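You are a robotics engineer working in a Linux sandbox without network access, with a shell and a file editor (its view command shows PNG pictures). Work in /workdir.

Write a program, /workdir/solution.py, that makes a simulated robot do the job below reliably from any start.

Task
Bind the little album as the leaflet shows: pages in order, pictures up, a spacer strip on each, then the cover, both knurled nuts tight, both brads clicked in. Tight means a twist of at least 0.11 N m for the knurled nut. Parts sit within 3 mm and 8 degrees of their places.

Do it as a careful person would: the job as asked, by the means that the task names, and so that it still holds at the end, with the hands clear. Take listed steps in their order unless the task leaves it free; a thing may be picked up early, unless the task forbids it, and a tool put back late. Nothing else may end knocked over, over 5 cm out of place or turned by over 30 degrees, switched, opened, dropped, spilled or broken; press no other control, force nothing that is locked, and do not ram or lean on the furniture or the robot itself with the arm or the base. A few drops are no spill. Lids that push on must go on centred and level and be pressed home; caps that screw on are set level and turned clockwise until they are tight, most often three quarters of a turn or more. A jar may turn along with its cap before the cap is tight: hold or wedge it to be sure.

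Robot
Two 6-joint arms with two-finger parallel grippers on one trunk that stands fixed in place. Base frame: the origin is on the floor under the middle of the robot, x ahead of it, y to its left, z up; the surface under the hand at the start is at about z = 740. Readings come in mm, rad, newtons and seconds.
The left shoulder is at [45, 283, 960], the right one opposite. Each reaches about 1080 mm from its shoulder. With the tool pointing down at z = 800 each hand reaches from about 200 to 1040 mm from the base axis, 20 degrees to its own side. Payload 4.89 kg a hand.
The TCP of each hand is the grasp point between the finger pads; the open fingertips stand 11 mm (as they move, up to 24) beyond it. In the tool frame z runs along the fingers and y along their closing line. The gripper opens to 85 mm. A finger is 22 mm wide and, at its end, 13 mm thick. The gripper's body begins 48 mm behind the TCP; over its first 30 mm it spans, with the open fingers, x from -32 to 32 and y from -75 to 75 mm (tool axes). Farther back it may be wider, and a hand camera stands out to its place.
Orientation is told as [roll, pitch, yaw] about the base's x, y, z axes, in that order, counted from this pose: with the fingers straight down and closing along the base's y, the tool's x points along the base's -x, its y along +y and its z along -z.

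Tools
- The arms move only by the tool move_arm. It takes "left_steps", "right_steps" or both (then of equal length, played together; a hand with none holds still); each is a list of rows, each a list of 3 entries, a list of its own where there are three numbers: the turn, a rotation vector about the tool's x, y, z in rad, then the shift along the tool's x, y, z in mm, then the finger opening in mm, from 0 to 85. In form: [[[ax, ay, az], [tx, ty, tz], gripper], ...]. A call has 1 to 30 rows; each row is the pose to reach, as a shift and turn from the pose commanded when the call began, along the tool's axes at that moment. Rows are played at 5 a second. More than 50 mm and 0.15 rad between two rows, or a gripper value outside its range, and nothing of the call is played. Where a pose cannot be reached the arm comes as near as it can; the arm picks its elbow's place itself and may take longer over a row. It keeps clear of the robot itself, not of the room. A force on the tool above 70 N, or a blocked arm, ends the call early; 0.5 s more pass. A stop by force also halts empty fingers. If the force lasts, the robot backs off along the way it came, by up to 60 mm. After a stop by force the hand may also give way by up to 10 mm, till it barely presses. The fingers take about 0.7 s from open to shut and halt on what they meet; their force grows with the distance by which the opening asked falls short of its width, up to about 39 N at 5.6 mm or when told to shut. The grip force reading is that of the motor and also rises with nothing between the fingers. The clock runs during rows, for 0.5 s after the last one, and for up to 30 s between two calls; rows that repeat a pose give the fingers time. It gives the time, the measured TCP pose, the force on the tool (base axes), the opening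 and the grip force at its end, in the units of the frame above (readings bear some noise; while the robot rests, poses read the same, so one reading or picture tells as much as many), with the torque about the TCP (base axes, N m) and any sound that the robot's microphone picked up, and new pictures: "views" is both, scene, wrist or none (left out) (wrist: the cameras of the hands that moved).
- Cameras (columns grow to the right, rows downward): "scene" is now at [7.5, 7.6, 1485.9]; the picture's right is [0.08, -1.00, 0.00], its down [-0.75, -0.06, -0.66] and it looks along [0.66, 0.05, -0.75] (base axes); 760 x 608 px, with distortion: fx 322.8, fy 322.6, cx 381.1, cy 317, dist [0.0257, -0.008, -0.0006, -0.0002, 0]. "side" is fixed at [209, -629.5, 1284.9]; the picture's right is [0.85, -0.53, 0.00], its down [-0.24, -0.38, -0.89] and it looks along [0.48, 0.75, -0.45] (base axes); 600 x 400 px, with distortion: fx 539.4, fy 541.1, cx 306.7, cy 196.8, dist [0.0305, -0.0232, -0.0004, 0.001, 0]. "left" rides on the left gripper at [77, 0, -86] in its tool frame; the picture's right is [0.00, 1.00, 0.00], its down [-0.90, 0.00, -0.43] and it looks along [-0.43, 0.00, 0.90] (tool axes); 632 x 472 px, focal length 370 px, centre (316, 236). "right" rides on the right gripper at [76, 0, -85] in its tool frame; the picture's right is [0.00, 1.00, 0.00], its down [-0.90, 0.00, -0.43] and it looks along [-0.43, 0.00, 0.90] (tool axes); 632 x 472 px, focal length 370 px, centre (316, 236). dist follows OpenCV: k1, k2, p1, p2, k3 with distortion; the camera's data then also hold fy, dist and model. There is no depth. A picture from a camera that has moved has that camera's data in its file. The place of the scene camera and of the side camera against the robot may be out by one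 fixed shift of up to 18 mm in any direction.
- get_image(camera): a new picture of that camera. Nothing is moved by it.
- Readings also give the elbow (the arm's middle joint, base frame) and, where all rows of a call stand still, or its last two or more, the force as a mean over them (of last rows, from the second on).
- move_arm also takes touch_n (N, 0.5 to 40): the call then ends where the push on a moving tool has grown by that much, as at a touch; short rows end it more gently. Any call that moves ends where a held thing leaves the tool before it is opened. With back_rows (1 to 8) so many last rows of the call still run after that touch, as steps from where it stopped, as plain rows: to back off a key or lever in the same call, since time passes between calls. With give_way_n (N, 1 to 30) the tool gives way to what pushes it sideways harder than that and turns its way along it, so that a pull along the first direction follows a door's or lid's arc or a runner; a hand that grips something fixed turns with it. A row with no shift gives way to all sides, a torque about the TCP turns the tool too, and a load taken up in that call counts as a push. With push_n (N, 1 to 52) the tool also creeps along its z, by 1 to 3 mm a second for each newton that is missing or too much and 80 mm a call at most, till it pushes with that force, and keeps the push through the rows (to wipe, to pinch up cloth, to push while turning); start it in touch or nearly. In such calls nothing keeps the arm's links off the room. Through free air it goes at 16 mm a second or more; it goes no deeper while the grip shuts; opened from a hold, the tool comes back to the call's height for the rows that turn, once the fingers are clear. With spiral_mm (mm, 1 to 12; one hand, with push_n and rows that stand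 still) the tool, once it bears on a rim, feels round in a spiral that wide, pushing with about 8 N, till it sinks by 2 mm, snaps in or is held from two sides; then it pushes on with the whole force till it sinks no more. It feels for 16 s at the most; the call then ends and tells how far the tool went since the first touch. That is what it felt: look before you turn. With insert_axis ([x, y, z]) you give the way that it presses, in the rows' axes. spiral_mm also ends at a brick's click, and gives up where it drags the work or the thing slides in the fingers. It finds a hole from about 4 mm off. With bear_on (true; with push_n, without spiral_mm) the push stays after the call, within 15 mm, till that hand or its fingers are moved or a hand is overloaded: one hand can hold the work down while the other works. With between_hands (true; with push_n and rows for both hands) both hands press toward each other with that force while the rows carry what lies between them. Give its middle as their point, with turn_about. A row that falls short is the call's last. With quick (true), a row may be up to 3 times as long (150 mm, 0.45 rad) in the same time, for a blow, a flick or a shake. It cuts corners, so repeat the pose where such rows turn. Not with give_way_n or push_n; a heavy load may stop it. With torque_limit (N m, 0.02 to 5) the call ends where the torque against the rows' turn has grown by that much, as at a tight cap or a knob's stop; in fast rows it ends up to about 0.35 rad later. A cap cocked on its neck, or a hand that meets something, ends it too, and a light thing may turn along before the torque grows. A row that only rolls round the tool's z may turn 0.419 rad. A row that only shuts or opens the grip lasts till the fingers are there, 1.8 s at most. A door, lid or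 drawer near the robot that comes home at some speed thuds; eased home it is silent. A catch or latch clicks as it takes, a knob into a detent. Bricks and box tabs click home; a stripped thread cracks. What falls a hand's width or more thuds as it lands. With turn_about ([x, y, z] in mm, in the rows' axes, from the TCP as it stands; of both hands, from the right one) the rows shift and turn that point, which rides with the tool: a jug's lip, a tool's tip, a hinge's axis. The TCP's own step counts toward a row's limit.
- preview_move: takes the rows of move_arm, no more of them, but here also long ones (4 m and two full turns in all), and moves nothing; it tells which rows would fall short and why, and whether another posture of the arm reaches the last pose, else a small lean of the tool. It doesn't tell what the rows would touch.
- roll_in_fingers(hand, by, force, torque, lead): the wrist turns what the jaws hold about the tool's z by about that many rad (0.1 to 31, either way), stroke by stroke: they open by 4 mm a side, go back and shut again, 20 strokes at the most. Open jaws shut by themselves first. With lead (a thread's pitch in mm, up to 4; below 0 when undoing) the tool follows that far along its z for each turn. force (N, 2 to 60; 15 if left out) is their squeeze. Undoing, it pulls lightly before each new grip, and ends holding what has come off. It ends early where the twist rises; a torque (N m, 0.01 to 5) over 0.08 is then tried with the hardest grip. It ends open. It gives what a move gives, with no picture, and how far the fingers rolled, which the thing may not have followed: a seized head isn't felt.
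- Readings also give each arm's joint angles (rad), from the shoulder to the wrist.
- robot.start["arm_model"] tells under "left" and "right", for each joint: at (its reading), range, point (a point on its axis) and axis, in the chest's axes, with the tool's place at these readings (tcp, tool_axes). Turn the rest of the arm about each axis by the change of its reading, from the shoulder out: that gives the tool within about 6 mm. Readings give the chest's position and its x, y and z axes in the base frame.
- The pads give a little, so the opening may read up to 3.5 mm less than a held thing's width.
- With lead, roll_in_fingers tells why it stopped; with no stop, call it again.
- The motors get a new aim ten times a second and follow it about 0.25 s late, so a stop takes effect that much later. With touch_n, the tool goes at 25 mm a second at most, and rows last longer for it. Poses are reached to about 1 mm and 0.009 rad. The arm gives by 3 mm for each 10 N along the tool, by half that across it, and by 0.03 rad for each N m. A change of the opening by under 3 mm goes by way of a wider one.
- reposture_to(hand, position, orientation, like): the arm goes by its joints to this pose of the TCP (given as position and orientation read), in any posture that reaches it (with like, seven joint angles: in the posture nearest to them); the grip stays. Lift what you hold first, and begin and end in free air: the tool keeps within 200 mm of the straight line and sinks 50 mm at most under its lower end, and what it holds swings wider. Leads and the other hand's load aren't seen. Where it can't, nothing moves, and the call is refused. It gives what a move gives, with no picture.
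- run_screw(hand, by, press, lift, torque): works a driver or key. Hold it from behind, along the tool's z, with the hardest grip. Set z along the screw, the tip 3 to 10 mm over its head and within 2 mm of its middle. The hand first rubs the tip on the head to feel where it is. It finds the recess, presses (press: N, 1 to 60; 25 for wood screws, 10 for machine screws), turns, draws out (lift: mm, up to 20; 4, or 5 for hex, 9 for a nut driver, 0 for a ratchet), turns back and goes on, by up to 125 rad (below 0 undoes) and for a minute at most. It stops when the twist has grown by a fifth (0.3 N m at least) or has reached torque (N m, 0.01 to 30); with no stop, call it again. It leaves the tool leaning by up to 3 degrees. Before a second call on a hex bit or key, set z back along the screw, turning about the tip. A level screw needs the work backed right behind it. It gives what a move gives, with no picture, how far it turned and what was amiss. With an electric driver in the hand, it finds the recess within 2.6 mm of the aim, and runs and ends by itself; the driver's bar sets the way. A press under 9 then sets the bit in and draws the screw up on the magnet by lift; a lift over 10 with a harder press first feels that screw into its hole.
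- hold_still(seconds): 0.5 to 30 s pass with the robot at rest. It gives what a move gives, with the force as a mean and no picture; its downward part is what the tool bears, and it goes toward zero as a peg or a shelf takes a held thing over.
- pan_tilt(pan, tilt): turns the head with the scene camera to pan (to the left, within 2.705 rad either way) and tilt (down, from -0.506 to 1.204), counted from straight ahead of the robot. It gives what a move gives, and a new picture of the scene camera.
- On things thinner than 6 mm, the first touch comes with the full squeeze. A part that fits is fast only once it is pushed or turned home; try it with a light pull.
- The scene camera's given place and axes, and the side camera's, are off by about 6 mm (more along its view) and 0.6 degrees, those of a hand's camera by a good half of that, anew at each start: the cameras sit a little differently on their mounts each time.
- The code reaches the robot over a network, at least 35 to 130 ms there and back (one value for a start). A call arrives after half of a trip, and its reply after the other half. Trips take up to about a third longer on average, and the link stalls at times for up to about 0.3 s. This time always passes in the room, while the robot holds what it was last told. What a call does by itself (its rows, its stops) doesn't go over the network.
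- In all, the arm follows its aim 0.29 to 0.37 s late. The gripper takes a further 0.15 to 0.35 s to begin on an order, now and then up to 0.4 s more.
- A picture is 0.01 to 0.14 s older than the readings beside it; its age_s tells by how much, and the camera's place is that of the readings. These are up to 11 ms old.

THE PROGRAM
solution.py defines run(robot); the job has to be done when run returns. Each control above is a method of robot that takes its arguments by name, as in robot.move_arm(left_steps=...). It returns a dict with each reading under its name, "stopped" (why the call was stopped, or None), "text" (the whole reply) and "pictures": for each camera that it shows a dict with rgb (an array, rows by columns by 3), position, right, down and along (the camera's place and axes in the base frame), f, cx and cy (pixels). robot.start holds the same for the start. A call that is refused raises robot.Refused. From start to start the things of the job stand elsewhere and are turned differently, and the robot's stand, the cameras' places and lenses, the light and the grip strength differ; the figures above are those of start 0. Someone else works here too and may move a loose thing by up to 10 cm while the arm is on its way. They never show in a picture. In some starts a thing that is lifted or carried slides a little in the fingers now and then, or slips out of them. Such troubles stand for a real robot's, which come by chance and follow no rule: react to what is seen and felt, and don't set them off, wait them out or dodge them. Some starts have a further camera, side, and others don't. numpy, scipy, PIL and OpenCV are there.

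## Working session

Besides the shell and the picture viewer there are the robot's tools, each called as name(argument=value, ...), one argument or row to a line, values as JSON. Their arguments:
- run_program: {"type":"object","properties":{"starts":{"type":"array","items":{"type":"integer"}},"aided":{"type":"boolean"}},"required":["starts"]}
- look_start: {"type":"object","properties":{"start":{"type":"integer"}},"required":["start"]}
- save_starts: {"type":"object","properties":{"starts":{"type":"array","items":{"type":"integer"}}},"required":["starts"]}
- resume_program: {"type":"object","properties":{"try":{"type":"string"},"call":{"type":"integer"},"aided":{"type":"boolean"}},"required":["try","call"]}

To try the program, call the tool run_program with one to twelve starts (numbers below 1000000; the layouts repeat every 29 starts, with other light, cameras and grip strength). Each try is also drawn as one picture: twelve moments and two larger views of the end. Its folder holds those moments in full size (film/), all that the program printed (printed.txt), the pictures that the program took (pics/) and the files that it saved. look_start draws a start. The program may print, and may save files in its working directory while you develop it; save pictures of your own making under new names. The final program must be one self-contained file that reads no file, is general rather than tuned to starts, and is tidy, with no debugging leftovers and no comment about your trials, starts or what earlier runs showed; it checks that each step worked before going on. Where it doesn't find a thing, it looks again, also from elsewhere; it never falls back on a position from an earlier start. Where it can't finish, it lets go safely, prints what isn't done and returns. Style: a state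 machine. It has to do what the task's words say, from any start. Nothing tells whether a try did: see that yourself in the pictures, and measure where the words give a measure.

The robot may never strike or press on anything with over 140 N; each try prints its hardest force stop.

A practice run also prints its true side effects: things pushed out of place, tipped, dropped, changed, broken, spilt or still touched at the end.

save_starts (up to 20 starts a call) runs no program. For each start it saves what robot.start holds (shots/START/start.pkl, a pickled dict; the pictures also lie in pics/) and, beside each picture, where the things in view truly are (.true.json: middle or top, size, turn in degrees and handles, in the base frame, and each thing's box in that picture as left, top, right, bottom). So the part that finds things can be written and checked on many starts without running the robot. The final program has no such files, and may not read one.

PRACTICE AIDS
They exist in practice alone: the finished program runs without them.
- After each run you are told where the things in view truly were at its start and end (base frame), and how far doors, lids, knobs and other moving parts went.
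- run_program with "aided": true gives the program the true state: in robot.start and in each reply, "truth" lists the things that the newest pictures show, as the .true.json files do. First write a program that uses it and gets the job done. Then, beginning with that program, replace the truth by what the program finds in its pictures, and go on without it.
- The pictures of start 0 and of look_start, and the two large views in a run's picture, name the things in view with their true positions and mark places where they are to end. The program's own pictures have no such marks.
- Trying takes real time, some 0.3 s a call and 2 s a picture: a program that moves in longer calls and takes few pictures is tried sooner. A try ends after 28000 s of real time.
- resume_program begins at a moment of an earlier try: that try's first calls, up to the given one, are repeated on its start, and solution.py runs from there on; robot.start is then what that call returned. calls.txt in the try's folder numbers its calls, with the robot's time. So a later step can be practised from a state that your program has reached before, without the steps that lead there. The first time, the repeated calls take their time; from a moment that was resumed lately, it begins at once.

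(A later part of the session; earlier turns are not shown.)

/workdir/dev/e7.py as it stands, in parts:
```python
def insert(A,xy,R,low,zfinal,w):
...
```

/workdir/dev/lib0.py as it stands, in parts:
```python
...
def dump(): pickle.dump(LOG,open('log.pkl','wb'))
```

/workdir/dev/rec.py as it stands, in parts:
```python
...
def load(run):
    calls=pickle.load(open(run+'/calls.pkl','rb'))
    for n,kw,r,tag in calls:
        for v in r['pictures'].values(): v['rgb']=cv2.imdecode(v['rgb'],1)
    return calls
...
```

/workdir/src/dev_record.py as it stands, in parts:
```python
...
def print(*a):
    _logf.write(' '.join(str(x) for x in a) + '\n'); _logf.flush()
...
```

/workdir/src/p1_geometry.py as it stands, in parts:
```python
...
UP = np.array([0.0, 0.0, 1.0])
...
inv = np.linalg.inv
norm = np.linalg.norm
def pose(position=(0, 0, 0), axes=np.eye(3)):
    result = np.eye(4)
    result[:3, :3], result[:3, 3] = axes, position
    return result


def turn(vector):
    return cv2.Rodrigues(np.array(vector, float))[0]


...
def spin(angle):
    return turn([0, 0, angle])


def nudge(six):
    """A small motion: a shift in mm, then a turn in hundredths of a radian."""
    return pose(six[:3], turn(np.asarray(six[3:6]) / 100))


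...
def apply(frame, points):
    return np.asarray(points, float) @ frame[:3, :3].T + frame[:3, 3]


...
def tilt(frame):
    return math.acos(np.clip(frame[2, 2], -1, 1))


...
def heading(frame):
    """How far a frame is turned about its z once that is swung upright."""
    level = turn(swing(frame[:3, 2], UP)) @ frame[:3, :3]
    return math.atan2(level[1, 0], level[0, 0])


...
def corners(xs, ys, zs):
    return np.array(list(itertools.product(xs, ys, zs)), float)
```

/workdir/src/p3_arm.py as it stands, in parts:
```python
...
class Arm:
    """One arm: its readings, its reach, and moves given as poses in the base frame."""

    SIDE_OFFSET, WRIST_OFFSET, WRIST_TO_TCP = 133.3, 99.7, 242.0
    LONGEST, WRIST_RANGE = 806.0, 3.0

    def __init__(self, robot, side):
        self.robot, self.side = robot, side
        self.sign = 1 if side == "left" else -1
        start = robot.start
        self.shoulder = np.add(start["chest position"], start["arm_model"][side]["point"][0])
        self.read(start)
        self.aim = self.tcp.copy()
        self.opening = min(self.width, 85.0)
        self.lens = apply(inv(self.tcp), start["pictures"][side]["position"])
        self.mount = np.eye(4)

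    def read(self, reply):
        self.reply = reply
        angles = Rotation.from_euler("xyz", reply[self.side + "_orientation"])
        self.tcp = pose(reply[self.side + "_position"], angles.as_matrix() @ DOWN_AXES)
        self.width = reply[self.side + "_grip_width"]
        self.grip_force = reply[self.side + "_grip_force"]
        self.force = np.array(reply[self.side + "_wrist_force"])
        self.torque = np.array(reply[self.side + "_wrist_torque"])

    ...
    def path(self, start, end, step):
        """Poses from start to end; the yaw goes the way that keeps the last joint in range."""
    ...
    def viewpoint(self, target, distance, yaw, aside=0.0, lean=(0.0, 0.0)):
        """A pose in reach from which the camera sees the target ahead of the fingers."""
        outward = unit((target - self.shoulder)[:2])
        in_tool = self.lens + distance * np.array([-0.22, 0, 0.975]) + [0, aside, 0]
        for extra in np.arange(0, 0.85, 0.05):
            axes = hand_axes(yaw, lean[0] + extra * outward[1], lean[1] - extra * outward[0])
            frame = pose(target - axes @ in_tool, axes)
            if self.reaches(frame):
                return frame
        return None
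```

View /workdir/tmp/m.png

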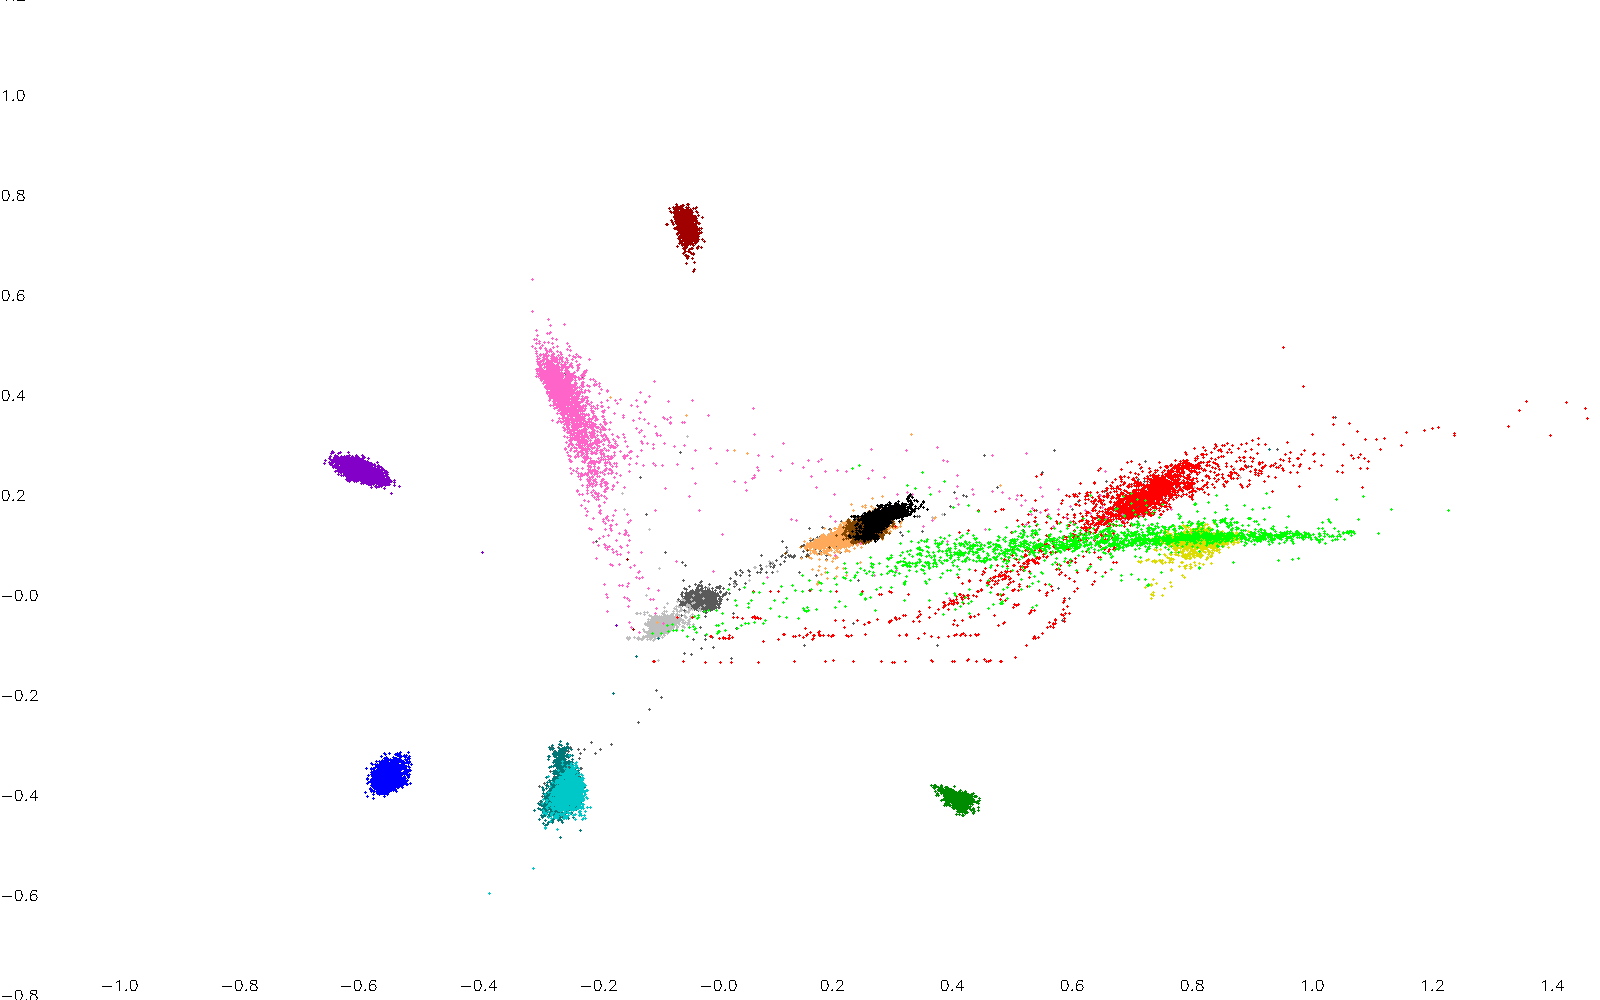

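```bash
cd /workdir; cat > src/p2_models.py <<'EOF'
# ---------------------------------------------------------------------------
# The kit. Places are in the board's frame: the origin is under the middle of
# the back cover, on the felt; x points to the leaflet and y to the pages.
# ---------------------------------------------------------------------------

TABLE_HEIGHT, BOARD_THICKNESS = 740.0, 9.0
BOARD_X, BOARD_Y = (-205.0, 125.0), (-360.0, 360.0)
TABLE_FRONT, TABLE_RIGHT = -235.0, -505.0
POSTS, POST_TOP = ((20.0, -36.0), (20.0, 36.0)), 58.0
BRAD_HOLES = ((-14.0, -41.0), (-14.0, 41.0))
BACK_COVER_TOP, LAYER, COVER_TOP = 5.5, 7.0, 46.0
THREAD_START, THREAD_PITCH = 51.3, 0.8
RAIL_TOP = 9.0
PAGE_RESTS = {"red page": (-32, 295), "yellow page": (-135, 152), "blue page": (71, 152),
              "green page": (-135, 295), "purple page": (-32, 152), "front cover": (71, 295)}

# Boxes are (x, y, size in x, size in y, bottom, top).
PEGS = [(x, y, 18, 8, 0, 9) for x in (-150, -92, -34, 24, 82) for y in (-106, -198)]
BLOCK = (-80, -286, 24, 80, 0, 12)
JIG = ([(side * 33.85, 0, 9.8, 131.5, 0, 4.7) for side in (-1, 1)]
       + [(0, side * 60.85, 77.5, 9.8, 0, 4.7) for side in (-1, 1)])
RAILS = [(x, y + side * 45, 42, 8, 0, RAIL_TOP) for x, y in PAGE_RESTS.values() for side in (-1, 1)]
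BOARD_RIM = ([(x, 0, 0.1, 720, -BOARD_THICKNESS, 0) for x in BOARD_X]
             + [(-40, y, 330, 0.1, -BOARD_THICKNESS, 0) for y in BOARD_Y])
WOODWORK = PEGS + [BLOCK] + JIG + RAILS + BOARD_RIM

# Tints are (log red / green, log green / blue), less the felt's.
WOOD, BRASS, PINK, YELLOW, TEAL = (0.14, 0.28), (0.2, 0.73), (0.4, -0.22), (0.12, 0.82), (-0.38, -0.22)


def box_corners(box, margin=0.0):
    x, y, size_x, size_y, bottom, top = box
    half_x, half_y = size_x / 2 + margin, size_y / 2 + margin
    return corners((x - half_x, x + half_x), (y - half_y, y + half_y), (bottom, top))


def circle(x, y, radius, heights, count=12):
    angles = np.arange(count) * 2 * math.pi / count
    return np.array([[x + radius * math.cos(a), y + radius * math.sin(a), z] for z in heights for a in angles])


def plate(size_x, size_y, radius, heights, x=0.0):
    """The corners of a plate with rounded corners."""
    reach_x, reach_y = size_x / 2 - radius, size_y / 2 - radius
    return np.vstack([circle(x + sx * reach_x, sy * reach_y, radius, heights) for sx in (-1, 1) for sy in (-1, 1)])


def long_sides(size_x, thickness):
    return corners((-size_x / 2, size_x / 2), np.arange(-54, 54.1, 2), np.linspace(-thickness / 2, thickness / 2, 3))


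@dataclass(eq=False)
class Kind:
    """A sort of part. Its frame is in the middle of its body, with z up and y along it."""
    name: str
    family: str
    tints: tuple        # one for each colour of the model
    solids: list        # (corners of a convex piece, index of its tint)
    marks: list         # (corners of a hole or picture in the top face)
    skin: np.ndarray    # points that fingers or the board may touch
    rest: float         # the frame's height over what the part stands on
    spare: float        # how far over its underside the fingertips stay

    @property
    def flat(self):
        return self.family in ("page", "strip")


def page_kind(name, tint, thickness, picture):
    top = thickness / 2
    holes = [circle(x, y, 3.2, [top]) for x, y in POSTS]
    return Kind(name, "page", (tint,), [(plate(56, 110, 5, (-top, top)), 0)], holes + [picture],
                long_sides(56, thickness), rest=top, spare=-0.7)


PHOTO = plate(35, 84, 0.1, (1.6, 5.3), x=-6.5)
PAGES = [page_kind(name, tint, 3.2, PHOTO) for name, tint in (
    ("red page", (0.75, -0.02)), ("yellow page", YELLOW), ("blue page", (-0.35, -0.52)),
    ("green page", (-0.4, 0.43)), ("purple page", (0.26, -0.57)))]
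COVER = page_kind("front cover", TEAL, 5.2, plate(24, 56, 0.1, [2.8], x=-11))
STRIP = Kind("spacer strip", "strip", (WOOD,), [(plate(16, 110, 3, (-2, 2)), 0)],
             [circle(0, y, 3.2, [2]) for _, y in POSTS], long_sides(16, 4), rest=2.0, spare=0.8)
NUT = Kind("knurled nut", "nut", (BRASS,), [(circle(0, 0, 11.4, (-6, 6), 24), 0)], [circle(0, 0, 2.5, [6])],
           circle(0, 0, 11.2, np.linspace(-6, 6, 7), 36), rest=6.0, spare=3.0)
PETALS = [np.vstack([circle(x, y, 3.7, (-5, 3)), circle(x, y, 2.6, [4.3]), [[x, y, 4.9]]])
          for x, y, _ in circle(0, 0, 6.7, [0], 6)[:, [1, 0, 2]]]
BRAD_EYE = np.vstack([circle(0, 0, 3.4, [3]), circle(0, 0, 2.2, [4.8]), [[0, 0, 5.8]]])
BRAD_PIN = np.vstack([circle(0, 0, 2, (-5, -8.5)), circle(0, 0, 1, [-10])])
BRAD = Kind("daisy brad", "brad", (PINK, YELLOW), [(p, 0) for p in PETALS] + [(BRAD_EYE, 1), (BRAD_PIN, 1)], [],
            np.vstack([circle(x, y, 3.7, np.linspace(-5, 3, 5)) for x, y, _ in circle(0, 0, 6.7, [0], 6)[:, [1, 0, 2]]]
                      + [BRAD_EYE, BRAD_PIN]), rest=10.0, spare=2.0)

LEAFLET_STEPS = [kind for page in PAGES for kind in (page, STRIP)] + [COVER, NUT, NUT, BRAD, BRAD]


def tip_reach(opening):
    """How far the fingertips stand beyond the TCP."""
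    return float(np.interp(opening, [0, 8, 16, 23, 30, 40, 56, 70, 85],
                           [23.9, 24.3, 24.3, 24.0, 23.4, 22.4, 19.8, 16.0, 10.8]))


def finger_solids(opening):
    """The fingers and their links as convex pieces in the tool's frame."""
    half, tip, solids = opening / 2, tip_reach(opening), []
    for side in (-1, 1):
        solids.append(np.vstack([corners((-11.2, 11.2), (side * half, side * (half + 8)), (tip, tip - 38)),
                                 corners((-11.2, 11.2), [side * (half + 14)], (tip - 12, tip - 38))]))
        solids.append(np.vstack([corners((-14, 14), (side * (half + 6), side * (half + 28)), (tip - 30, tip - 45)),
                                 corners((-19.5, 19.5), (side * (half / 2 + 4), side * (0.6 * half + 48)), (-48, -36))]))
    return solids


HAND_BODY = np.vstack([corners((-32, 0, 32), (-70, -35, 0, 35, 70), (-48, -78)), corners((50, 102), (-26, 26), (-62, -110)),
                       circle(0, 0, 48, (-110, -160)), circle(0, 0, 70, (-200, -280))])


def hand_points(opening, shut_to=None):
    """Points on the underside of the hand, with the way that the fingertips sweep as they shut."""
    half, tip, along = opening / 2, tip_reach(opening), np.linspace(-11, 11, 7)
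    points = [corners(along, half + np.array([0, 4, 8, 11.8]), [tip]), corners(along, [half + 14], [tip - 14]),
              corners((-11, 11), (half, half + 12), (tip - 7, tip - 14, tip - 22)),
              corners((-14, 0, 14), (half + 18, half + 26), [tip - 32]), corners((-20, 0, 20), [0.6 * half + 48], [-36])]
    if shut_to is not None:
        for width in np.linspace(shut_to + 1.5, opening, 3):
            points.append(corners(along, (width / 2, width / 2 + 11), [tip_reach(width)]))
    points = np.vstack(points)
    return np.vstack([points, points * [1, -1, 1], HAND_BODY])


class Bench:
    """What stands on the table: the board with its fittings, the album so far and loose things."""

    ORIGIN, SHAPE = np.array([-330.0, -640.0]), (750, 1160)
    LOOSE_HEIGHT = 15.0

    def __init__(self):
        self.placed = []
        x, y = np.meshgrid(*(np.arange(n) + o for n, o in zip(self.SHAPE, self.ORIGIN)), indexing="ij")
        on_board = (abs(x - np.mean(BOARD_X)) < np.ptp(BOARD_X) / 2 + 0.5) & (abs(y) < BOARD_Y[1] + 0.5)
        self.floor = np.where(on_board, 0.0, np.where(y < TABLE_RIGHT - 10, 10.0, -BOARD_THICKNESS))
        self.cells = np.dstack([x, y, self.floor]).astype(np.float32)
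        self.leaflet = np.where(abs(y - 10) < 205, np.clip((x - 152) / 0.49, 0, 266) - BOARD_THICKNESS, -99.0)
        self.near_leaflet = np.where(abs(y - 28) < 245, np.clip((x - 138) / 0.49, 0, 270) - BOARD_THICKNESS, -99.0)
        self.loose = np.zeros(self.SHAPE, bool)
        self.refresh()

    def count(self, family):
        return sum(kind.family == family for kind, _ in self.placed)

    def album(self, family=None):
        """The back cover, the posts and the parts that are in place, as boxes."""
        boxes = [(0, 0, 57, 111, 0, BACK_COVER_TOP)] if family is None else []
        if family in (None, "nut"):
            boxes += [(x, y, 5, 5, 0, POST_TOP) for x, y in POSTS]
        for kind, place in self.placed:
            if family in (None, kind.family):
                points = apply(place, np.vstack([piece for piece, _ in kind.solids] + kind.marks))
                low, high = points.min(0), points.max(0)
                boxes.append((*(low + high)[:2] / 2, *(high - low)[:2], low[2], high[2]))
        return boxes

    def lookalikes(self, kind):
        """Fixed things that have the colour of this kind of part."""
        return WOODWORK if kind is STRIP else [] if kind.family == "page" else self.album(kind.family)

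    def refresh(self):
        """Rebuilds the height maps: of what is certain, and of that with all that may be in the way."""
        self.fixed = np.maximum(self.floor, self.leaflet)
        for box in WOODWORK + self.album():
            (i0, j0, _), (i1, j1, _) = np.round(box_corners(box, 0.3)[[0, -1]] - [*self.ORIGIN, 0]).astype(int)
            patch = self.fixed[i0:i1 + 1, j0:j1 + 1]
            np.maximum(patch, box[5], out=patch)
        self.cautious = np.maximum(np.maximum(self.fixed, self.near_leaflet), self.floor + self.LOOSE_HEIGHT * self.loose)

    def lookup(self, grid, points):
        index = np.round(np.asarray(points)[..., :2] - self.ORIGIN).astype(int)
        return grid[np.clip(index[..., 0], 0, self.SHAPE[0] - 1), np.clip(index[..., 1], 0, self.SHAPE[1] - 1)]

    def clearances(self, grid, frame, points):
        placed = apply(frame, points)
        return placed[:, 2] - self.lookup(grid, placed)

    def window(self, centre, radius):
        low, high = (np.clip(np.round(centre[:2] - self.ORIGIN + r), 0, self.SHAPE).astype(int) for r in (-radius, radius))
        return slice(low[0], high[0]), slice(low[1], high[1])

    def note_loose(self, views, centre, radius, but=None):
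        """Marks as taken the spots where no view shows bare felt or table. but is a (kind, pose) to leave out."""
        window = self.window(centre, radius)
        points = self.cells[window] + np.float32([0, 0, 2.5])
        bare, foreign = np.zeros((2, *points.shape[:2]), bool)
        for view in views:
            known = view.cover([box_corners(box, 1.2) for box in WOODWORK + self.album()], grow=1)
            plain = norm(view.tints - np.float32([-0.02, -0.03]), axis=2) < 0.13
            if but:
                plain |= view.cover([apply(but[1], piece) for piece, _ in but[0].solids], grow=4)
            state = view.sample(np.where(view.free & plain, 1, 2 * (view.free & ~known)).astype(np.uint8), points)
            bare |= state == 1
            foreign |= state == 2
        taken = cv2.morphologyEx((foreign & ~bare).astype(np.uint8), cv2.MORPH_OPEN, np.ones((3, 3))) > 0
        self.loose[window] = np.where(bare | foreign, taken, self.loose[window])
        self.refresh()

    @staticmethod
    def may_hold_parts(x, y):
        """Whether a spot is on the table and not behind the leaflet's foot."""
        return (x > TABLE_FRONT - 15) & (y > TABLE_RIGHT) & (y < 480) & (x < np.where(abs(y - 28) < 245, 157, 250))


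EOF
cat > src/p3_vision.py <<'EOF'
# ---------------------------------------------------------------------------
# Seeing
# ---------------------------------------------------------------------------

def log_tints(image):
    logs = np.log(image.astype(np.float32) + 4)
    return logs[..., :2] - logs[..., 1:]


def likeness(tints, tint):
    """From 0 to 1: how much of a pixel is of this tint rather than grey."""
    size = norm(tint)
    along = tints @ np.float32(tint) / size ** 2
    across = abs(tints @ np.float32([tint[1], -tint[0]])) / size
    most = 1.8 if tint == WOOD else 3.0
    return (np.clip((along - 0.44) / 0.2, 0, 1) * np.clip((most - along) / 0.2, 0, 1)
            * np.clip((0.18 - across) / 0.05, 0, 1)).astype(np.float32)


def board_from_scene(picture):
    """Where the coloured pages on their rests put the board, and how many pages agree."""
    step, z = 4.0, TABLE_HEIGHT + BOARD_THICKNESS
    xs, ys = np.arange(250, 1250, step), np.arange(-500, 800, step)
    points = corners(xs, ys, [z + RAIL_TOP]) - picture["position"]
    axes = np.array([picture["right"], picture["down"], picture["along"]])
    lens = np.array([[picture["f"], 0, picture["cx"]], [0, picture.get("fy", picture["f"]), picture["cy"]], [0, 0, 1]])
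    rays = points @ axes.T
    rays[:, 2] = np.maximum(rays[:, 2], 0.5 * norm(rays[:, :2], axis=1))
    pixels = cv2.projectPoints(rays, np.zeros(3), np.zeros(3), lens, np.array(picture.get("dist", np.zeros(5))))[0]
    image = cv2.remap(picture["rgb"], pixels.reshape(len(xs), len(ys), 2).astype(np.float32), None, cv2.INTER_LINEAR)
    tints = log_tints(image)
    tints -= np.median(tints[image.min(axis=2) > 40], axis=0)
    shares = [np.minimum(cv2.blur(likeness(tints, kind.tints[0]), (28, 14)) / 0.5, 1.3) for kind in PAGES + [COVER]]
    best = (-1.0, None)
    for yaw in sorted(np.arange(-0.3, 0.31, 0.05), key=abs):
        offsets = [np.round(spin(yaw)[:2, :2] @ rest / step).astype(int) for rest in PAGE_RESTS.values()]
        votes = sum(np.roll(share, -offset, axis=(0, 1)) for share, offset in zip(shares, offsets))
        votes = cv2.GaussianBlur(votes, (0, 0), 1.5)
        i, j = np.unravel_index(votes.argmax(), votes.shape)
        if votes[i, j] > best[0] + 0.15:
            best = (float(votes[i, j]), pose([xs[i], ys[j], z], spin(yaw)))
    return best


class View:
    """A hand camera's picture, with its place and with what the fingers leave free."""

    def __init__(self, arm):
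        picture = arm.reply["pictures"][arm.side]
        self.arm, self.focal = arm, picture["f"]
        self.middle = np.array([picture["cx"], picture["cy"]]) - 0.5
        self.image = cv2.GaussianBlur(picture["rgb"].astype(np.float32), (0, 0), 0.6)
        self.hand_in_base = pose(arm.reply[arm.side + "_position"], camera_axes(picture) @ arm.stated_eye[:3, :3].T)
        self.width = arm.width
        self.update()

    def update(self):
        """Takes over the arm's present calibration."""
        self.hand = inv(self.arm.board) @ self.hand_in_base
        self.camera = self.hand @ self.arm.eye
        self.tints = log_tints(self.image) - self.arm.felt
        self.free = ~self.cover([apply(self.hand, piece) for piece in finger_solids(self.width)], grow=2)
        self.free[-75:, :50] = self.free[-75:, -50:] = False
        self.evidences = {}

    def project(self, points, camera=None):
        camera = self.camera if camera is None else camera
        rays = (np.asarray(points) - camera[:3, 3]) @ camera[:3, :3]
        return rays[..., :2] / np.maximum(rays[..., 2:], 5.0) * self.focal + self.middle

    def sample(self, image, points):
        """An image's values at a grid of points; 0 outside it."""
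        mode = cv2.INTER_NEAREST if image.dtype == np.uint8 else cv2.INTER_LINEAR
        return cv2.remap(image, self.project(points).astype(np.float32), None, mode)

    def cover(self, solids, grow=0):
        """The pixels that these convex pieces cover."""
        mask = np.zeros(self.image.shape[:2], np.uint8)
        for piece in solids:
            cv2.fillConvexPoly(mask, cv2.convexHull(np.round(self.project(piece)).astype(np.int32)), 1)
        return cv2.dilate(mask, np.ones((2 * grow + 1,) * 2, np.uint8)) > 0

    def evidence(self, kind, bench):
        """For each of a kind's tints where it shows, and how much each pixel counts."""
        if kind not in self.evidences:
            layers = np.dstack([likeness(self.tints, tint) for tint in kind.tints])
            body = layers[..., 0]
            if kind is NUT:
                body[(self.image[..., 1] > 225) & (self.tints[..., 1] > 0.15) & (self.tints[..., 0] < 0.08)] = 1
            if kind in (NUT, STRIP):
                light = self.image[..., 0] * body
                around = cv2.morphologyEx(light, cv2.MORPH_CLOSE, cv2.getStructuringElement(cv2.MORPH_ELLIPSE, (25, 25)))
                body *= np.clip((self.image[..., 0] / (around + 1) - 0.6) / 0.2, 0, 1)
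            hidden = self.cover([box_corners(box, 0.8) for box in bench.lookalikes(kind)], grow=1)
            self.evidences[kind] = layers, (self.free * ~hidden).astype(np.float32)
        return self.evidences[kind]


def camera_axes(picture):
    return Rotation.from_matrix(np.c_[picture["right"], picture["down"], picture["along"]]).as_matrix()


def top_edges(x, y, size_x, size_y, z, outward=1):
    """Points along a level rectangle, each with the direction that leads off the wood."""
    rows = []
    for axis, half, other in ((0, size_x / 2, size_y / 2), (1, size_y / 2, size_x / 2)):
        for side, offset in itertools.product((-1, 1), np.linspace(2.5 - other, other - 2.5, max(2, round(other / 1.8)))):
            row = np.array([x, y, z, 0, 0, 0], float)
            row[[axis, 1 - axis, 3 + axis]] += side * half, offset, side * outward
            rows.append(row)
    return np.array(rows)


BOARD_EDGES = np.vstack([top_edges(0, 0, 77.5, 131.5, 4.7), top_edges(0, 0, 57.9, 111.9, 4.7, -1)]
                        + [top_edges(x, y, size_x - 0.2, size_y - 0.2, top) for x, y, size_x, size_y, _, top in PEGS + [BLOCK]])


def find_edges(view, camera, free, reach):
    """Looks for the woodwork's top edges within reach pixels of where they should show."""
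    points, outward = BOARD_EDGES[:, :3], BOARD_EDGES[:, 3:]
    pixels = view.project(points, camera)
    along = view.project(points + 0.3 * np.cross(UP, outward), camera) - pixels
    normals = np.c_[along[:, 1], -along[:, 0]] / (norm(along, axis=1)[:, None] + 1e-9)
    normals *= np.sign(((view.project(points + 0.3 * outward, camera) - pixels) * normals).sum(1))[:, None]
    steps = np.arange(-reach - 2.5, reach + 2.6, 0.5)
    line = (pixels[:, None] + normals[:, None] * steps[None, :, None]).astype(np.float32)
    seen = cv2.remap(free.astype(np.uint8), line, None, cv2.INTER_NEAREST).all(axis=1)
    profile = cv2.remap(view.image, line, None, cv2.INTER_LINEAR)
    wood = cv2.remap(likeness(view.tints, WOOD), line, None, cv2.INTER_LINEAR)[:, :-8]
    light = profile.sum(axis=2)
    drop = (light[:, 3:-5] - light[:, 5:-3]) / math.sqrt(3)
    peak = (drop >= np.roll(drop, 1, axis=1)) & (drop > np.roll(drop, -1, axis=1))
    bright = (light[:, :-8] / (light.max(axis=1, keepdims=True) + 1)) ** 4
    merit = peak * drop * wood * bright / (1 + (steps[4:-4] / (1.5 * reach)) ** 2)
    rows, best = np.arange(len(points)), np.clip(merit.argmax(axis=1), 1, merit.shape[1] - 2)
    before, at, after = (drop[rows, best + k] for k in (-1, 0, 1))
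    offset = steps[4:-4][best] + 0.25 * np.clip((before - after) / np.minimum(before - 2 * at + after, -1e-6), -1, 1)
    found = seen & (merit[rows, best] > 3)
    return points[found], (pixels + normals * offset[:, None])[found], normals[found]


def board_shift(four):
    return nudge([*four[:3], 0, 0, four[3]])


def fit_board(views, bench, spread, reaches):
    """Fits the camera's mount (6 numbers) and the board's place (4) to the woodwork's edges.

    spread tells how far each number may be off. Returns the numbers, how many edges fit and their share."""
    def cameras(x):
        return [inv(board_shift(x[6:])) @ view.camera @ nudge(x[:6]) for view in views]

    def misses(x):
        return np.concatenate([((view.project(points, camera) - pixels) * normals).sum(1)
                               for view, camera, (points, pixels, normals) in zip(views, cameras(x), edges)])

    free = [view.free & ~view.cover([box_corners(box) for box in bench.album()[3:]]) for view in views]
    x = np.zeros(10)
    for reach in reaches:
        edges = [find_edges(view, camera, mask, reach) for view, camera, mask in zip(views, cameras(x), free)]
        scaled = least_squares(lambda s: np.r_[misses(s * spread), 0.3 * s], x / spread, loss="soft_l1" if reach > 4 else "cauchy",
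                               f_scale=max(0.3, reach / 8), x_scale=1 / np.maximum(spread, 0.1), max_nfev=15).x
        x = scaled * spread
    good = abs(misses(x)) < 0.7
    return x, int(good.sum()), good.mean() if len(good) else 0.0


def best_match(maps, templates):
    """For each cell the best score of any template on any map, and which map and template gave it."""
    scores = np.array([[cv2.filter2D(values, -1, template, borderType=cv2.BORDER_REPLICATE) for template in templates]
                       for values in maps]).reshape(-1, *maps[0].shape)
    return scores.max(axis=0), np.divmod(scores.argmax(axis=0), len(templates))


def jig_from_view(view):
    """The shift of the board that lays the jig and the pegs on the wood in a view."""
    step, xs, ys = 1.5, np.arange(-240, 240.1, 1.5), np.arange(-300, 300.1, 1.5)
    grid = corners(xs, ys, [5]).reshape(len(xs), len(ys), 3)
    wood = view.sample(likeness(view.tints, WOOD) * view.free, grid).astype(np.float32)
    teal = view.sample(likeness(view.tints, TEAL) * view.free, grid).astype(np.float32)
    yaws, local = np.arange(-0.15, 0.151, 0.025), corners(*[np.arange(-84, 84.1, step)] * 2, [0]).reshape(113, 113, 3)
    templates = []
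    for yaw in yaws:
        x, y, _ = np.moveaxis(abs(local @ spin(yaw)), 2, 0)
        inside, rim = (x < 28) & (y < 55), (x > 29) & (x < 38.5) & (y < 65.5) | (y > 56) & (y < 65.5) & (x < 38.5)
        templates.append(np.float32(rim / rim.sum() - inside / inside.sum()) / 2)
    score, (_, which) = best_match([wood - teal], templates)
    i, j = np.unravel_index(score.argmax(), score.shape)
    return float(score[i, j]), pose([xs[i], ys[j], 0], spin(yaws[which[i, j]]))


def footprint_template(kind, yaw, step):
    """Weights that add up a kind's tint over its footprint and take off what lies around it."""
    reach = step * math.ceil((70 if kind.flat else 22) / step)
    axis = np.arange(-reach, reach + 0.1, step)
    x, y, _ = np.moveaxis(corners(axis, axis, [0]).reshape(len(axis), len(axis), 3) @ spin(yaw), 2, 0)
    if kind is STRIP:
        inside, around = (abs(x) < 5.5) & (abs(y) < 53), (abs(x) > 12) & (abs(x) < 18) & (abs(y) < 53) | (abs(x) < 6) & (abs(y) > 58)
    elif kind.flat:
        inside = (abs(x) < 27) & (abs(y) < 54) & ((x > 12) | (abs(y) > 44))
        around = (abs(x) < 36) & (abs(y) < 63) & ((abs(x) > 31) | (abs(y) > 58)) | (abs(x + 8) < 12) & (abs(y) < 30)
    else:
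        inside, around = np.hypot(x, y) < 9, abs(np.hypot(x, y) - 19) < 3
    return np.float32(inside / inside.sum() - (0.4 if kind.flat else 0.8) * around / around.sum())


def spot(kind, views, bench, centre, radius, heights=None):
    """Likely poses of parts of a kind, the best first, as (score, pose).

    With heights, the views have to agree at one of them; without, each view speaks for itself."""
    step = 2.0 if kind.flat else 1.5
    cells = bench.cells[bench.window(centre, radius)]
    xs, ys = (np.arange(cells[0, 0, k], cells[-1, -1, k], step) for k in (0, 1))
    grid = corners(xs, ys, [0]).reshape(len(xs), len(ys), 3)
    allowed = bench.may_hold_parts(grid[..., 0], grid[..., 1])

    def rectified(view, z):
        layers, weight = view.evidence(kind, bench)
        shown = layers[..., 0] if kind is not BRAD else cv2.morphologyEx(layers[..., 0], cv2.MORPH_CLOSE, np.ones((9, 9)))
        return view.sample((shown - 0.3) * weight, grid + UP * z) + 0.3

    levels = heights or [kind.rest + (RAIL_TOP if kind.family == "page" else 0)] * len(views)
    maps = ([np.mean([rectified(view, z) for view in views], axis=0) for z in heights] if heights
            else [rectified(view, z) for view, z in zip(views, levels)])
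    yaws = np.arange(0, math.pi * (1 if kind is STRIP else 2), math.pi / 30 if kind is STRIP else math.pi / 18) if kind.flat else [0.0]
    score, (which_map, which_yaw) = best_match(maps, [footprint_template(kind, yaw, step) for yaw in yaws])
    score[~allowed] = 0
    found = []
    while score.max() > 0.42 and len(found) < 10:
        i, j = np.unravel_index(score.argmax(), score.shape)
        place = pose([xs[i], ys[j], levels[which_map[i, j]]], spin(yaws[which_yaw[i, j]]))
        found.append((float(score[i, j]), place))
        x, y, _ = np.moveaxis(abs(apply(inv(place), grid)), 2, 0)
        score[(x < (18 if kind is STRIP else 60)) & (y < 85) if kind.flat else np.hypot(x, y) < 21] = 0
    return found


class Matcher:
    """Draws a part's model into some views and moves it until it covers the part's tints."""

    FINE = 3

    def __init__(self, kind, views, bench, near):
        self.kind, self.patches = kind, []
        self.pieces = [piece for piece, _ in kind.solids] + kind.marks
        self.points, self.splits = np.vstack(self.pieces), np.cumsum([len(piece) for piece in self.pieces])[:-1]
        self.middles = np.array([piece.mean(axis=0) for piece, _ in kind.solids])
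        for view in views:
            layers, weight = view.evidence(kind, bench)
            pixels = view.project(apply(near, self.points))
            margin = 12 * view.focal / norm(near[:3, 3] - view.camera[:3, 3])
            (u0, v0), (u1, v1) = (np.clip(np.round(edge), 0, weight.shape[::-1]).astype(int)
                                  for edge in (pixels.min(axis=0) - margin, pixels.max(axis=0) + margin))
            if u1 - u0 > 15 and v1 - v0 > 15:
                self.patches.append((view, np.array([u0, v0]), layers[v0:v1, u0:u1], weight[v0:v1, u0:u1, None]))

    def draw(self, place, view, corner, shape):
        pixels = (view.project(apply(place, self.points)) - corner + 0.5) * self.FINE - 0.5
        hulls = [cv2.convexHull(piece) for piece in np.split(np.round(pixels * 16).astype(np.int32), self.splits)]
        eye = apply(inv(place), view.camera[:3, 3])
        canvas = np.zeros((shape[0] * self.FINE, shape[1] * self.FINE, shape[2]), np.uint8)
        for k in np.argsort(-norm(self.middles - eye, axis=1)):
            cv2.fillConvexPoly(canvas, hulls[k], (0, 255) if self.kind.solids[k][1] else (255, 0), shift=4)
        if eye[2] > 0:
            for hull in hulls[len(self.middles):]:
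                cv2.fillConvexPoly(canvas, hull, 0, shift=4)
        return cv2.resize(canvas, shape[1::-1], interpolation=cv2.INTER_AREA).reshape(shape) * np.float32(1 / 255)

    def misses(self, place, blur):
        """The blurred difference between drawing and pictures, thinned out to match the blur."""
        skip = max(1, int(blur))
        parts = [cv2.GaussianBlur((self.draw(place, view, corner, layers.shape) - layers) * weight, (0, 0), blur)
                 for view, corner, layers, weight in self.patches]
        return np.concatenate([part[::skip, ::skip].ravel() for part in parts] + [[0.0]]) * skip

    def cost(self, place, blur=1.0):
        return float(np.square(self.misses(place, blur)).sum())

    def refine(self, place, spread, blurs=(4, 2, 1), axes=None):
        """Gauss-Newton. spread tells how far each of the six numbers of a nudge, in these axes, may go."""
        pivot = pose(place[:3, 3], place[:3, :3] if axes is None else axes)
        spread = np.asarray(spread, float)
        moving, x = np.flatnonzero(spread), np.zeros(6)
        probes = np.array([0.4, 0.4, 0.6, 1, 3, 1] if self.kind.flat else [0.4, 0.4, 0.6, 5, 5, 5])

        def moved(six):
            return pivot @ nudge(six) @ inv(pivot) @ place

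        def total(six, residual):
            return residual @ residual + np.square(six[moving] / spread[moving]).sum()

        for blur in blurs:
            residual = self.misses(moved(x), blur)
            for _ in range(5):
                slopes = np.array([(self.misses(moved(x + np.eye(6)[k] * probes[k]), blur) - residual) / probes[k] for k in moving])
                stiffness = np.diag(1 / spread[moving] ** 2)
                change = np.zeros(6)
                change[moving] = -np.linalg.solve(slopes @ slopes.T + stiffness, slopes @ residual + stiffness @ x[moving])
                trials = [(x + share * change, self.misses(moved(x + share * change), blur)) for share in (0.5, 1, 2)]
                best = min(trials, key=lambda trial: total(*trial))
                gain = total(x, residual) - total(*best)
                if gain > 0:
                    x, residual = best
                if gain < 0.004 * total(x, residual):
                    break
        return moved(x)

    def agreement(self, place):
        """The share of the model that shows its tints, in the worst view that sees enough of it."""
        shares = []
        for view, corner, layers, weight in self.patches:
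            drawn = self.draw(place, view, corner, layers.shape).sum(axis=2, keepdims=True)
            if (drawn * weight).sum() > 0.3 * drawn.sum() + 30:
                shares.append((drawn * weight * layers.max(axis=2, keepdims=True)).sum() / (drawn * weight).sum())
        return float(min(shares, default=0.0))


def attitudes(kind, place):
    """Poses to start from: the ways that a part may lie."""
    if kind.flat:
        turns = [(0, 0, 0), (0.25, 0, 0), (-0.25, 0, 0), (0, 0.8, 0), (0, -0.8, 0)]
        return [place @ pose(axes=turn(vector)) for vector in turns]
    leans = [(0.0, 0.0)] + [(lean, k * 2 * math.pi / count) for lean, count in ((0.55, 8), (1.05, 10), (1.57, 12)) for k in range(count)]
    if kind is BRAD:
        leans += [(math.pi - lean, way) for lean, way in leans if lean < 1.5]
    spins = np.arange(3) * math.pi / 9 if kind is BRAD else [0.0]
    return [pose(place[:3, 3], spin(way) @ turn([lean, 0, 0]) @ spin(twist)) for lean, way in leans for twist in spins]


def levelled(place, z):
    return pose([*place[:2, 3], z], spin(heading(place)))


@dataclass
class Sighting:
    """A part as it was seen: its pose, whether it lies level, and how well the model fits."""
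    place: np.ndarray
    level: bool
    agreement: float


def fit_part(kind, views, bench, rough, search=True):
    """The pose of the part near a rough one, from views that show it from different sides."""
    matcher = Matcher(kind, views, bench, rough)
    spread = [10, 10, 10, 30, 60, 20] if kind.flat else [10, 10, 10, 60, 60, 0 if kind is NUT else 60]
    starts = sorted(attitudes(kind, rough), key=lambda place: matcher.cost(place, 2))[:5] if search else []
    fits = [matcher.refine(place, spread, (4, 2)) for place in starts + [rough]]
    place = matcher.refine(min(fits, key=matcher.cost), spread, (1,))
    if kind in (STRIP, NUT) and place[2, 2] < 0:
        place = place @ pose(axes=turn([0, math.pi, 0]))
    floor = float(bench.lookup(bench.floor, place[:3, 3]))
    support = min((floor, RAIL_TOP), key=lambda z: abs(z + kind.rest - place[2, 3]))
    pitched = kind.flat and abs(place[2, 1]) > 0.035
    level = abs(support + kind.rest - place[2, 3]) < 1.6 and not pitched and tilt(place) < (0.3 if kind is STRIP else 0.18)
    if level:
        place = matcher.refine(levelled(place, support + kind.rest), [5, 5, 0, 0, 0, spread[5]], (1,))
    return Sighting(place, level, matcher.agreement(place))


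EOF
python - <<'EOF'
import re
s=open('/workdir/src/p3_arm.py').read()
s=s.replace('''    """One arm: its readings, its reach, and moves given as poses in the base frame."""''','''    """One arm: its readings, its reach and its moves, all in the board's frame."""''')
s=s.replace('''        self.read(start)
        self.aim = self.tcp.copy()
        self.opening = min(self.width, 85.0)
        self.lens = apply(inv(self.tcp), start["pictures"][side]["position"])
        self.mount = np.eye(4)
''','''        self.board = np.eye(4)
        self.read(start)
        self.aim = self.tcp.copy()
        self.opening = min(self.width, 85.0)
        picture = start["pictures"][side]
        self.stated_eye = inv(self.tcp) @ pose(picture["position"], camera_axes(picture))
        self.eye = self.stated_eye.copy()
        self.felt = np.zeros(2, np.float32)

    def rebase(self, shift):
        """Goes over to a board frame that has this pose in the present one."""
        self.board = self.board @ shift
        self.tcp, self.aim = inv(shift) @ self.tcp, inv(shift) @ self.aim
        self.shoulder = apply(inv(shift), self.shoulder)
''')
s=s.replace('self.tcp = pose(reply[self.side + "_position"]','self.tcp = inv(self.board) @ pose(reply[self.side + "_position"]')
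s=s.replace('in_tool = self.lens +','in_tool = self.eye[:3, 3] +')
open('/workdir/src/p4_arm.py','w').write(s)
EOF
rm src/p3_arm.py
cat > dev/off.py <<'EOF'
import sys,glob,time,pickle,types
sys.path.insert(0,'/workdir/dev')
from rec import *
exec(''.join(open(f).read() for f in sorted(glob.glob('/workdir/src/p[1-9]*.py'))))
np.set_printoptions(suppress=True,linewidth=200,precision=2)
def mkview(arm,r): arm.read(r); return View(arm)
def truths(C):
    known={}
    for n,kw,r,tag in C:
        for t in r.get('truth') or []: known[t['name']]=t
    return np.array(known['purple page']['centre'])+[32,-152,-12.]
def overlay(v,kind,place,crop=True,size=300):
    im=cv2.resize(np.clip(v.image,0,255).astype(np.uint8),None,fx=3,fy=3,interpolation=cv2.INTER_CUBIC)
    for p in [p for p,_ in kind.solids]+kind.marks:
        cv2.polylines(im,[cv2.convexHull(np.round((v.project(apply(place,p))*3+1)*16).astype(np.int32))],True,(0,255,0),1,cv2.LINE_AA,4)
    if not crop: return im
    uv=v.project(apply(place,np.vstack([p for p,_ in kind.solids])))*3; c=(uv.min(0)+uv.max(0))/2; h=(uv.max(0)-uv.min(0)).max()/2+40
    return cv2.resize(cv2.getRectSubPix(im,(int(2*h),)*2,tuple(c)),(size,size),interpolation=cv2.INTER_AREA)
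EOF
cat > tmp/t1.py <<'EOF'
exec(open('/workdir/dev/off.py').read())
for s in range(29):
    st=pickle.load(open(f'shots/{s}/start.pkl','rb')); import json
    p=[t for f in glob.glob(f'shots/{s}/pics/*.true.json') for t in json.load(open(f))['things'] if t['name']=='purple page'][0]
    t=time.time(); v,T=board_from_scene(st['pictures']['scene']); print(s,'%.1f'%v,(T[:2,3]-p['centre'][:2]-[32,-152]),'%.2f'%heading(T),end=' | ')
print(time.time()-t)
cal={}
for run in sorted(glob.glob('runs/01[34]_*')):
    C=load(run); B=truths(C); rob=types.SimpleNamespace(start=C[0][2]); bench=Bench()
    for side in('right','left'):
        t=time.time(); A=Arm(rob,side); A.rebase(board_from_scene(C[0][2]['pictures']['scene'])[1])
        V=[mkview(A,r) for n,kw,r,tag in C if tag in('cal','survey') and side in r['pictures']]
        g=corners(np.arange(-170,90,4.),np.arange(-300,80,4.),[0]).reshape(-1,1,3); ok=V[0].sample(V[0].free.astype(np.uint8),g)>0
        A.felt=np.median(V[0].sample(V[0].tints,g)[ok],axis=0); V[0].update()
        sc,T=jig_from_view(V[0]); A.rebase(T); [v.update() for v in V]
        x,n,sh=fit_board(V[:5],bench,np.array([5,5,5,.6,.6,.6,10,10,1,3]),(14,10,6,3))
        A.eye=A.eye@nudge(x[:6]); A.rebase(board_shift(x[6:])); [v.update() for v in V]
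        x,n,sh=fit_board(V,bench,np.array([5,5,5,.6,.6,.6,10,10,1,3]),(4,2,2))
        A.eye=A.eye@nudge(x[:6]); A.rebase(board_shift(x[6:]))
        print(run[9:],side[0],'%.2f'%sc,x,'board',A.board[:3,3]-B,'%.2f'%(heading(A.board)*100),n,'%.2f'%sh,'%.1fs'%(time.time()-t))
        cal[run,side]=(A.eye,A.board,A.felt)
pickle.dump(cal,open('tmp/cal2.pkl','wb'))
EOF
python tmp/t1.py
```

```text
0 5.1 [  5. -13.] 0.00 | 1 4.3 [13. -5.] 0.00 | 2 4.7 [ 5. -5.] 0.00 | 3 5.0 [9. 1.] 0.00 | 4 5.5 [5. 3.] 0.00 | 5 5.5 [13.  3.] 0.00 | 6 4.7 [47. 13.] 0.00 | 7 5.5 [ 9. -5.] 0.00 | 8 5.3 [21. 23.] 0.00 | 9 5.3 [-3. 19.] 0.00 | 10 5.4 [13.  7.] 0.00 | 11 6.0 [31. -1.] 0.00 | 12 5.8 [-1.  5.] 0.00 | 13 4.8 [ 5. -5.] 0.00 | 14 5.6 [3. 3.] 0.00 | 15 5.3 [29. 19.] 0.00 | 16 5.3 [11.  9.] 0.00 | 17 5.4 [ 7. -5.] 0.00 | 18 5.6 [27.  7.] 0.00 | 19 5.5 [3. 1.] 0.00 | 20 5.7 [-11. -17.] 0.00 | 21 5.5 [5. 5.] 0.00 | 22 3.4 [  9. -15.] 0.00 | 23 6.0 [15. -9.] 0.00 | 24 5.1 [17. 31.] 0.00 | 25 5.8 [25.  3.] 0.00 | 26 4.9 [37. 19.] 0.00 | 27 5.1 [29. -7.] 0.00 | 28 5.7 [ 1. 13.] 0.00 | 0.0988624095916748
start1 r 0.95 [ 0.74 -0.65 -0.24 -0.34 -0.54  0.95  0.   -0.06  0.27 -1.13] board [-0.17  0.27 -0.15] -0.04 2113 0.96 2.2s
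start1 l 0.97 [-0.21 -0.57 -0.08 -0.25  0.34 -1.04 -0.03 -0.03  0.1   1.13] board [-0.39  0.42  0.68] 0.06 1468 0.90 2.1s
start15 r 0.97 [ 0.27 -0.04  0.05 -0.01 -0.12 -0.04 -0.   -0.01  0.03  0.01] board [-0.14 -0.1  -0.61] 0.02 2143 0.99 1.3s
start15 l 0.96 [-0.16 -0.26  0.02 -0.11  0.23 -0.74 -0.01 -0.    0.02  0.78] board [-0.23 -0.11 -0.28] 0.16 1637 0.98 1.3s
start18 r 0.93 [ 0.29  0.09 -0.05  0.03 -0.21  0.39  0.01 -0.01  0.05 -0.47] board [ 0.08  0.04 -0.08] -0.04 2223 0.98 1.8s
start18 l 0.97 [ 0.05 -0.14 -0.02 -0.06 -0.02 -0.02  0.01 -0.01 -0.04  0.01] board [0.09 0.1  0.2 ] -0.06 1642 0.97 1.4s
start4 r 0.94 [-0.36 -0.51 -0.01 -0.2   0.26 -0.49 -0.02  0.02 -0.09  0.51] board [-0.17  0.21 -0.44] -0.04 2265 0.99 1.5s
start4 l 0.97 [ 0.06 -0.64 -0.13 -0.29  0.24 -1.17  0.   -0.03  0.13  1.19] board [-0.16  0.16 -0.02] 0.03 1571 0.96 1.4s
start37 r 0.97 [ 0.38 -0.58 -0.14 -0.28 -0.24  0.27 -0.03 -0.04  0.16 -0.37] board [ 0.03 -0.11 -0.22] 0.05 2214 0.99 1.7s
start37 l 0.93 [-0.23 -0.1  -0.08 -0.05  0.23 -0.57 -0.01 -0.    0.08  0.61] board [-0.05  0.   -0.07] 0.01 1669 0.99 1.4s
start38 r 0.97 [ 1.16 -0.04 -0.03 -0.05 -0.78  1.02  0.   -0.04  0.09 -1.21] board [-0.2   0.   -0.54] -0.07 2093 0.94 1.7s
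start38 l 0.93 [ 0.16 -0.44  0.01 -0.17 -0.04 -0.11 -0.01 -0.03 -0.03  0.11] board [-0.13 -0.19  0.04] 0.02 1680 0.99 1.5s
start45 r 0.96 [ 0.34 -0.67  0.01 -0.3  -0.24  0.34 -0.01  0.01  0.15 -0.41] board [ 0.1  -0.31 -0.75] -0.06 2236 0.98 1.7s
start45 l 0.95 [ 0.06 -0.08  0.01 -0.03 -0.04  0.08  0.   -0.01 -0.02 -0.09] board [-0.03 -0.19  0.16] 0.06 1685 1.00 1.4s
start48 r 0.97 [-0.46 -0.32  0.14 -0.09  0.57 -1.47 -0.08  0.1  -0.13  1.53] board [-0.04  0.28 -0.55] 0.05 2089 0.96 1.5s
start48 l 0.97 [-0.27 -0.18 -0.05 -0.1   0.33 -0.92 -0.01 -0.01  0.08  0.99] board [0.02 0.1  0.18] 0.12 1677 0.99 1.6s
start50 r 0.97 [ 0.01 -0.52 -0.01 -0.22  0.   -0.06 -0.01  0.01  0.02  0.04] board [-0.33 -0.1  -0.07] -0.02 2145 0.99 2.1s
start50 l 0.92 [ 0.02 -0.22 -0.05 -0.09  0.09 -0.39  0.01 -0.01  0.01  0.39] board [-0.29 -0.12 -0.44] 0.01 1620 0.99 1.8s
start53 r 0.93 [ 1.53 -0.1   0.06 -0.04 -0.97  1.16 -0.    0.01 -0.03 -1.4 ] board [-0.1   0.1  -0.23] 0.02 2035 0.90 1.8s
start53 l 0.97 [ 0.06 -0.39 -0.06 -0.16  0.09 -0.49 -0.04 -0.03  0.06  0.51] board [-0.02  0.31 -0.1 ] 0.12 1626 0.99 1.2s
start55 r 0.95 [ 0.34 -0.31  0.02 -0.12 -0.24  0.33 -0.01 -0.01  0.01 -0.4 ] board [ 0.02 -0.2  -0.11] 0.01 2143 0.99 1.5s
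start55 l 0.96 [-0.21 -0.27 -0.08 -0.1   0.29 -0.87 -0.03 -0.01  0.07  0.92] board [-0.1  -0.26 -0.67] -0.04 1685 0.98 1.3s
start56 r 0.96 [-0.   -0.07  0.02 -0.03  0.07 -0.31 -0.01  0.01  0.06  0.27] board [ 0.07 -0.16 -0.1 ] -0.02 2158 0.99 1.5s
start56 l 0.98 [-0.   -0.34  0.03 -0.14  0.08 -0.39  0.   -0.02 -0.04  0.39] board [ 0.21  0.01 -0.09] 0.02 1624 0.97 1.9s
```

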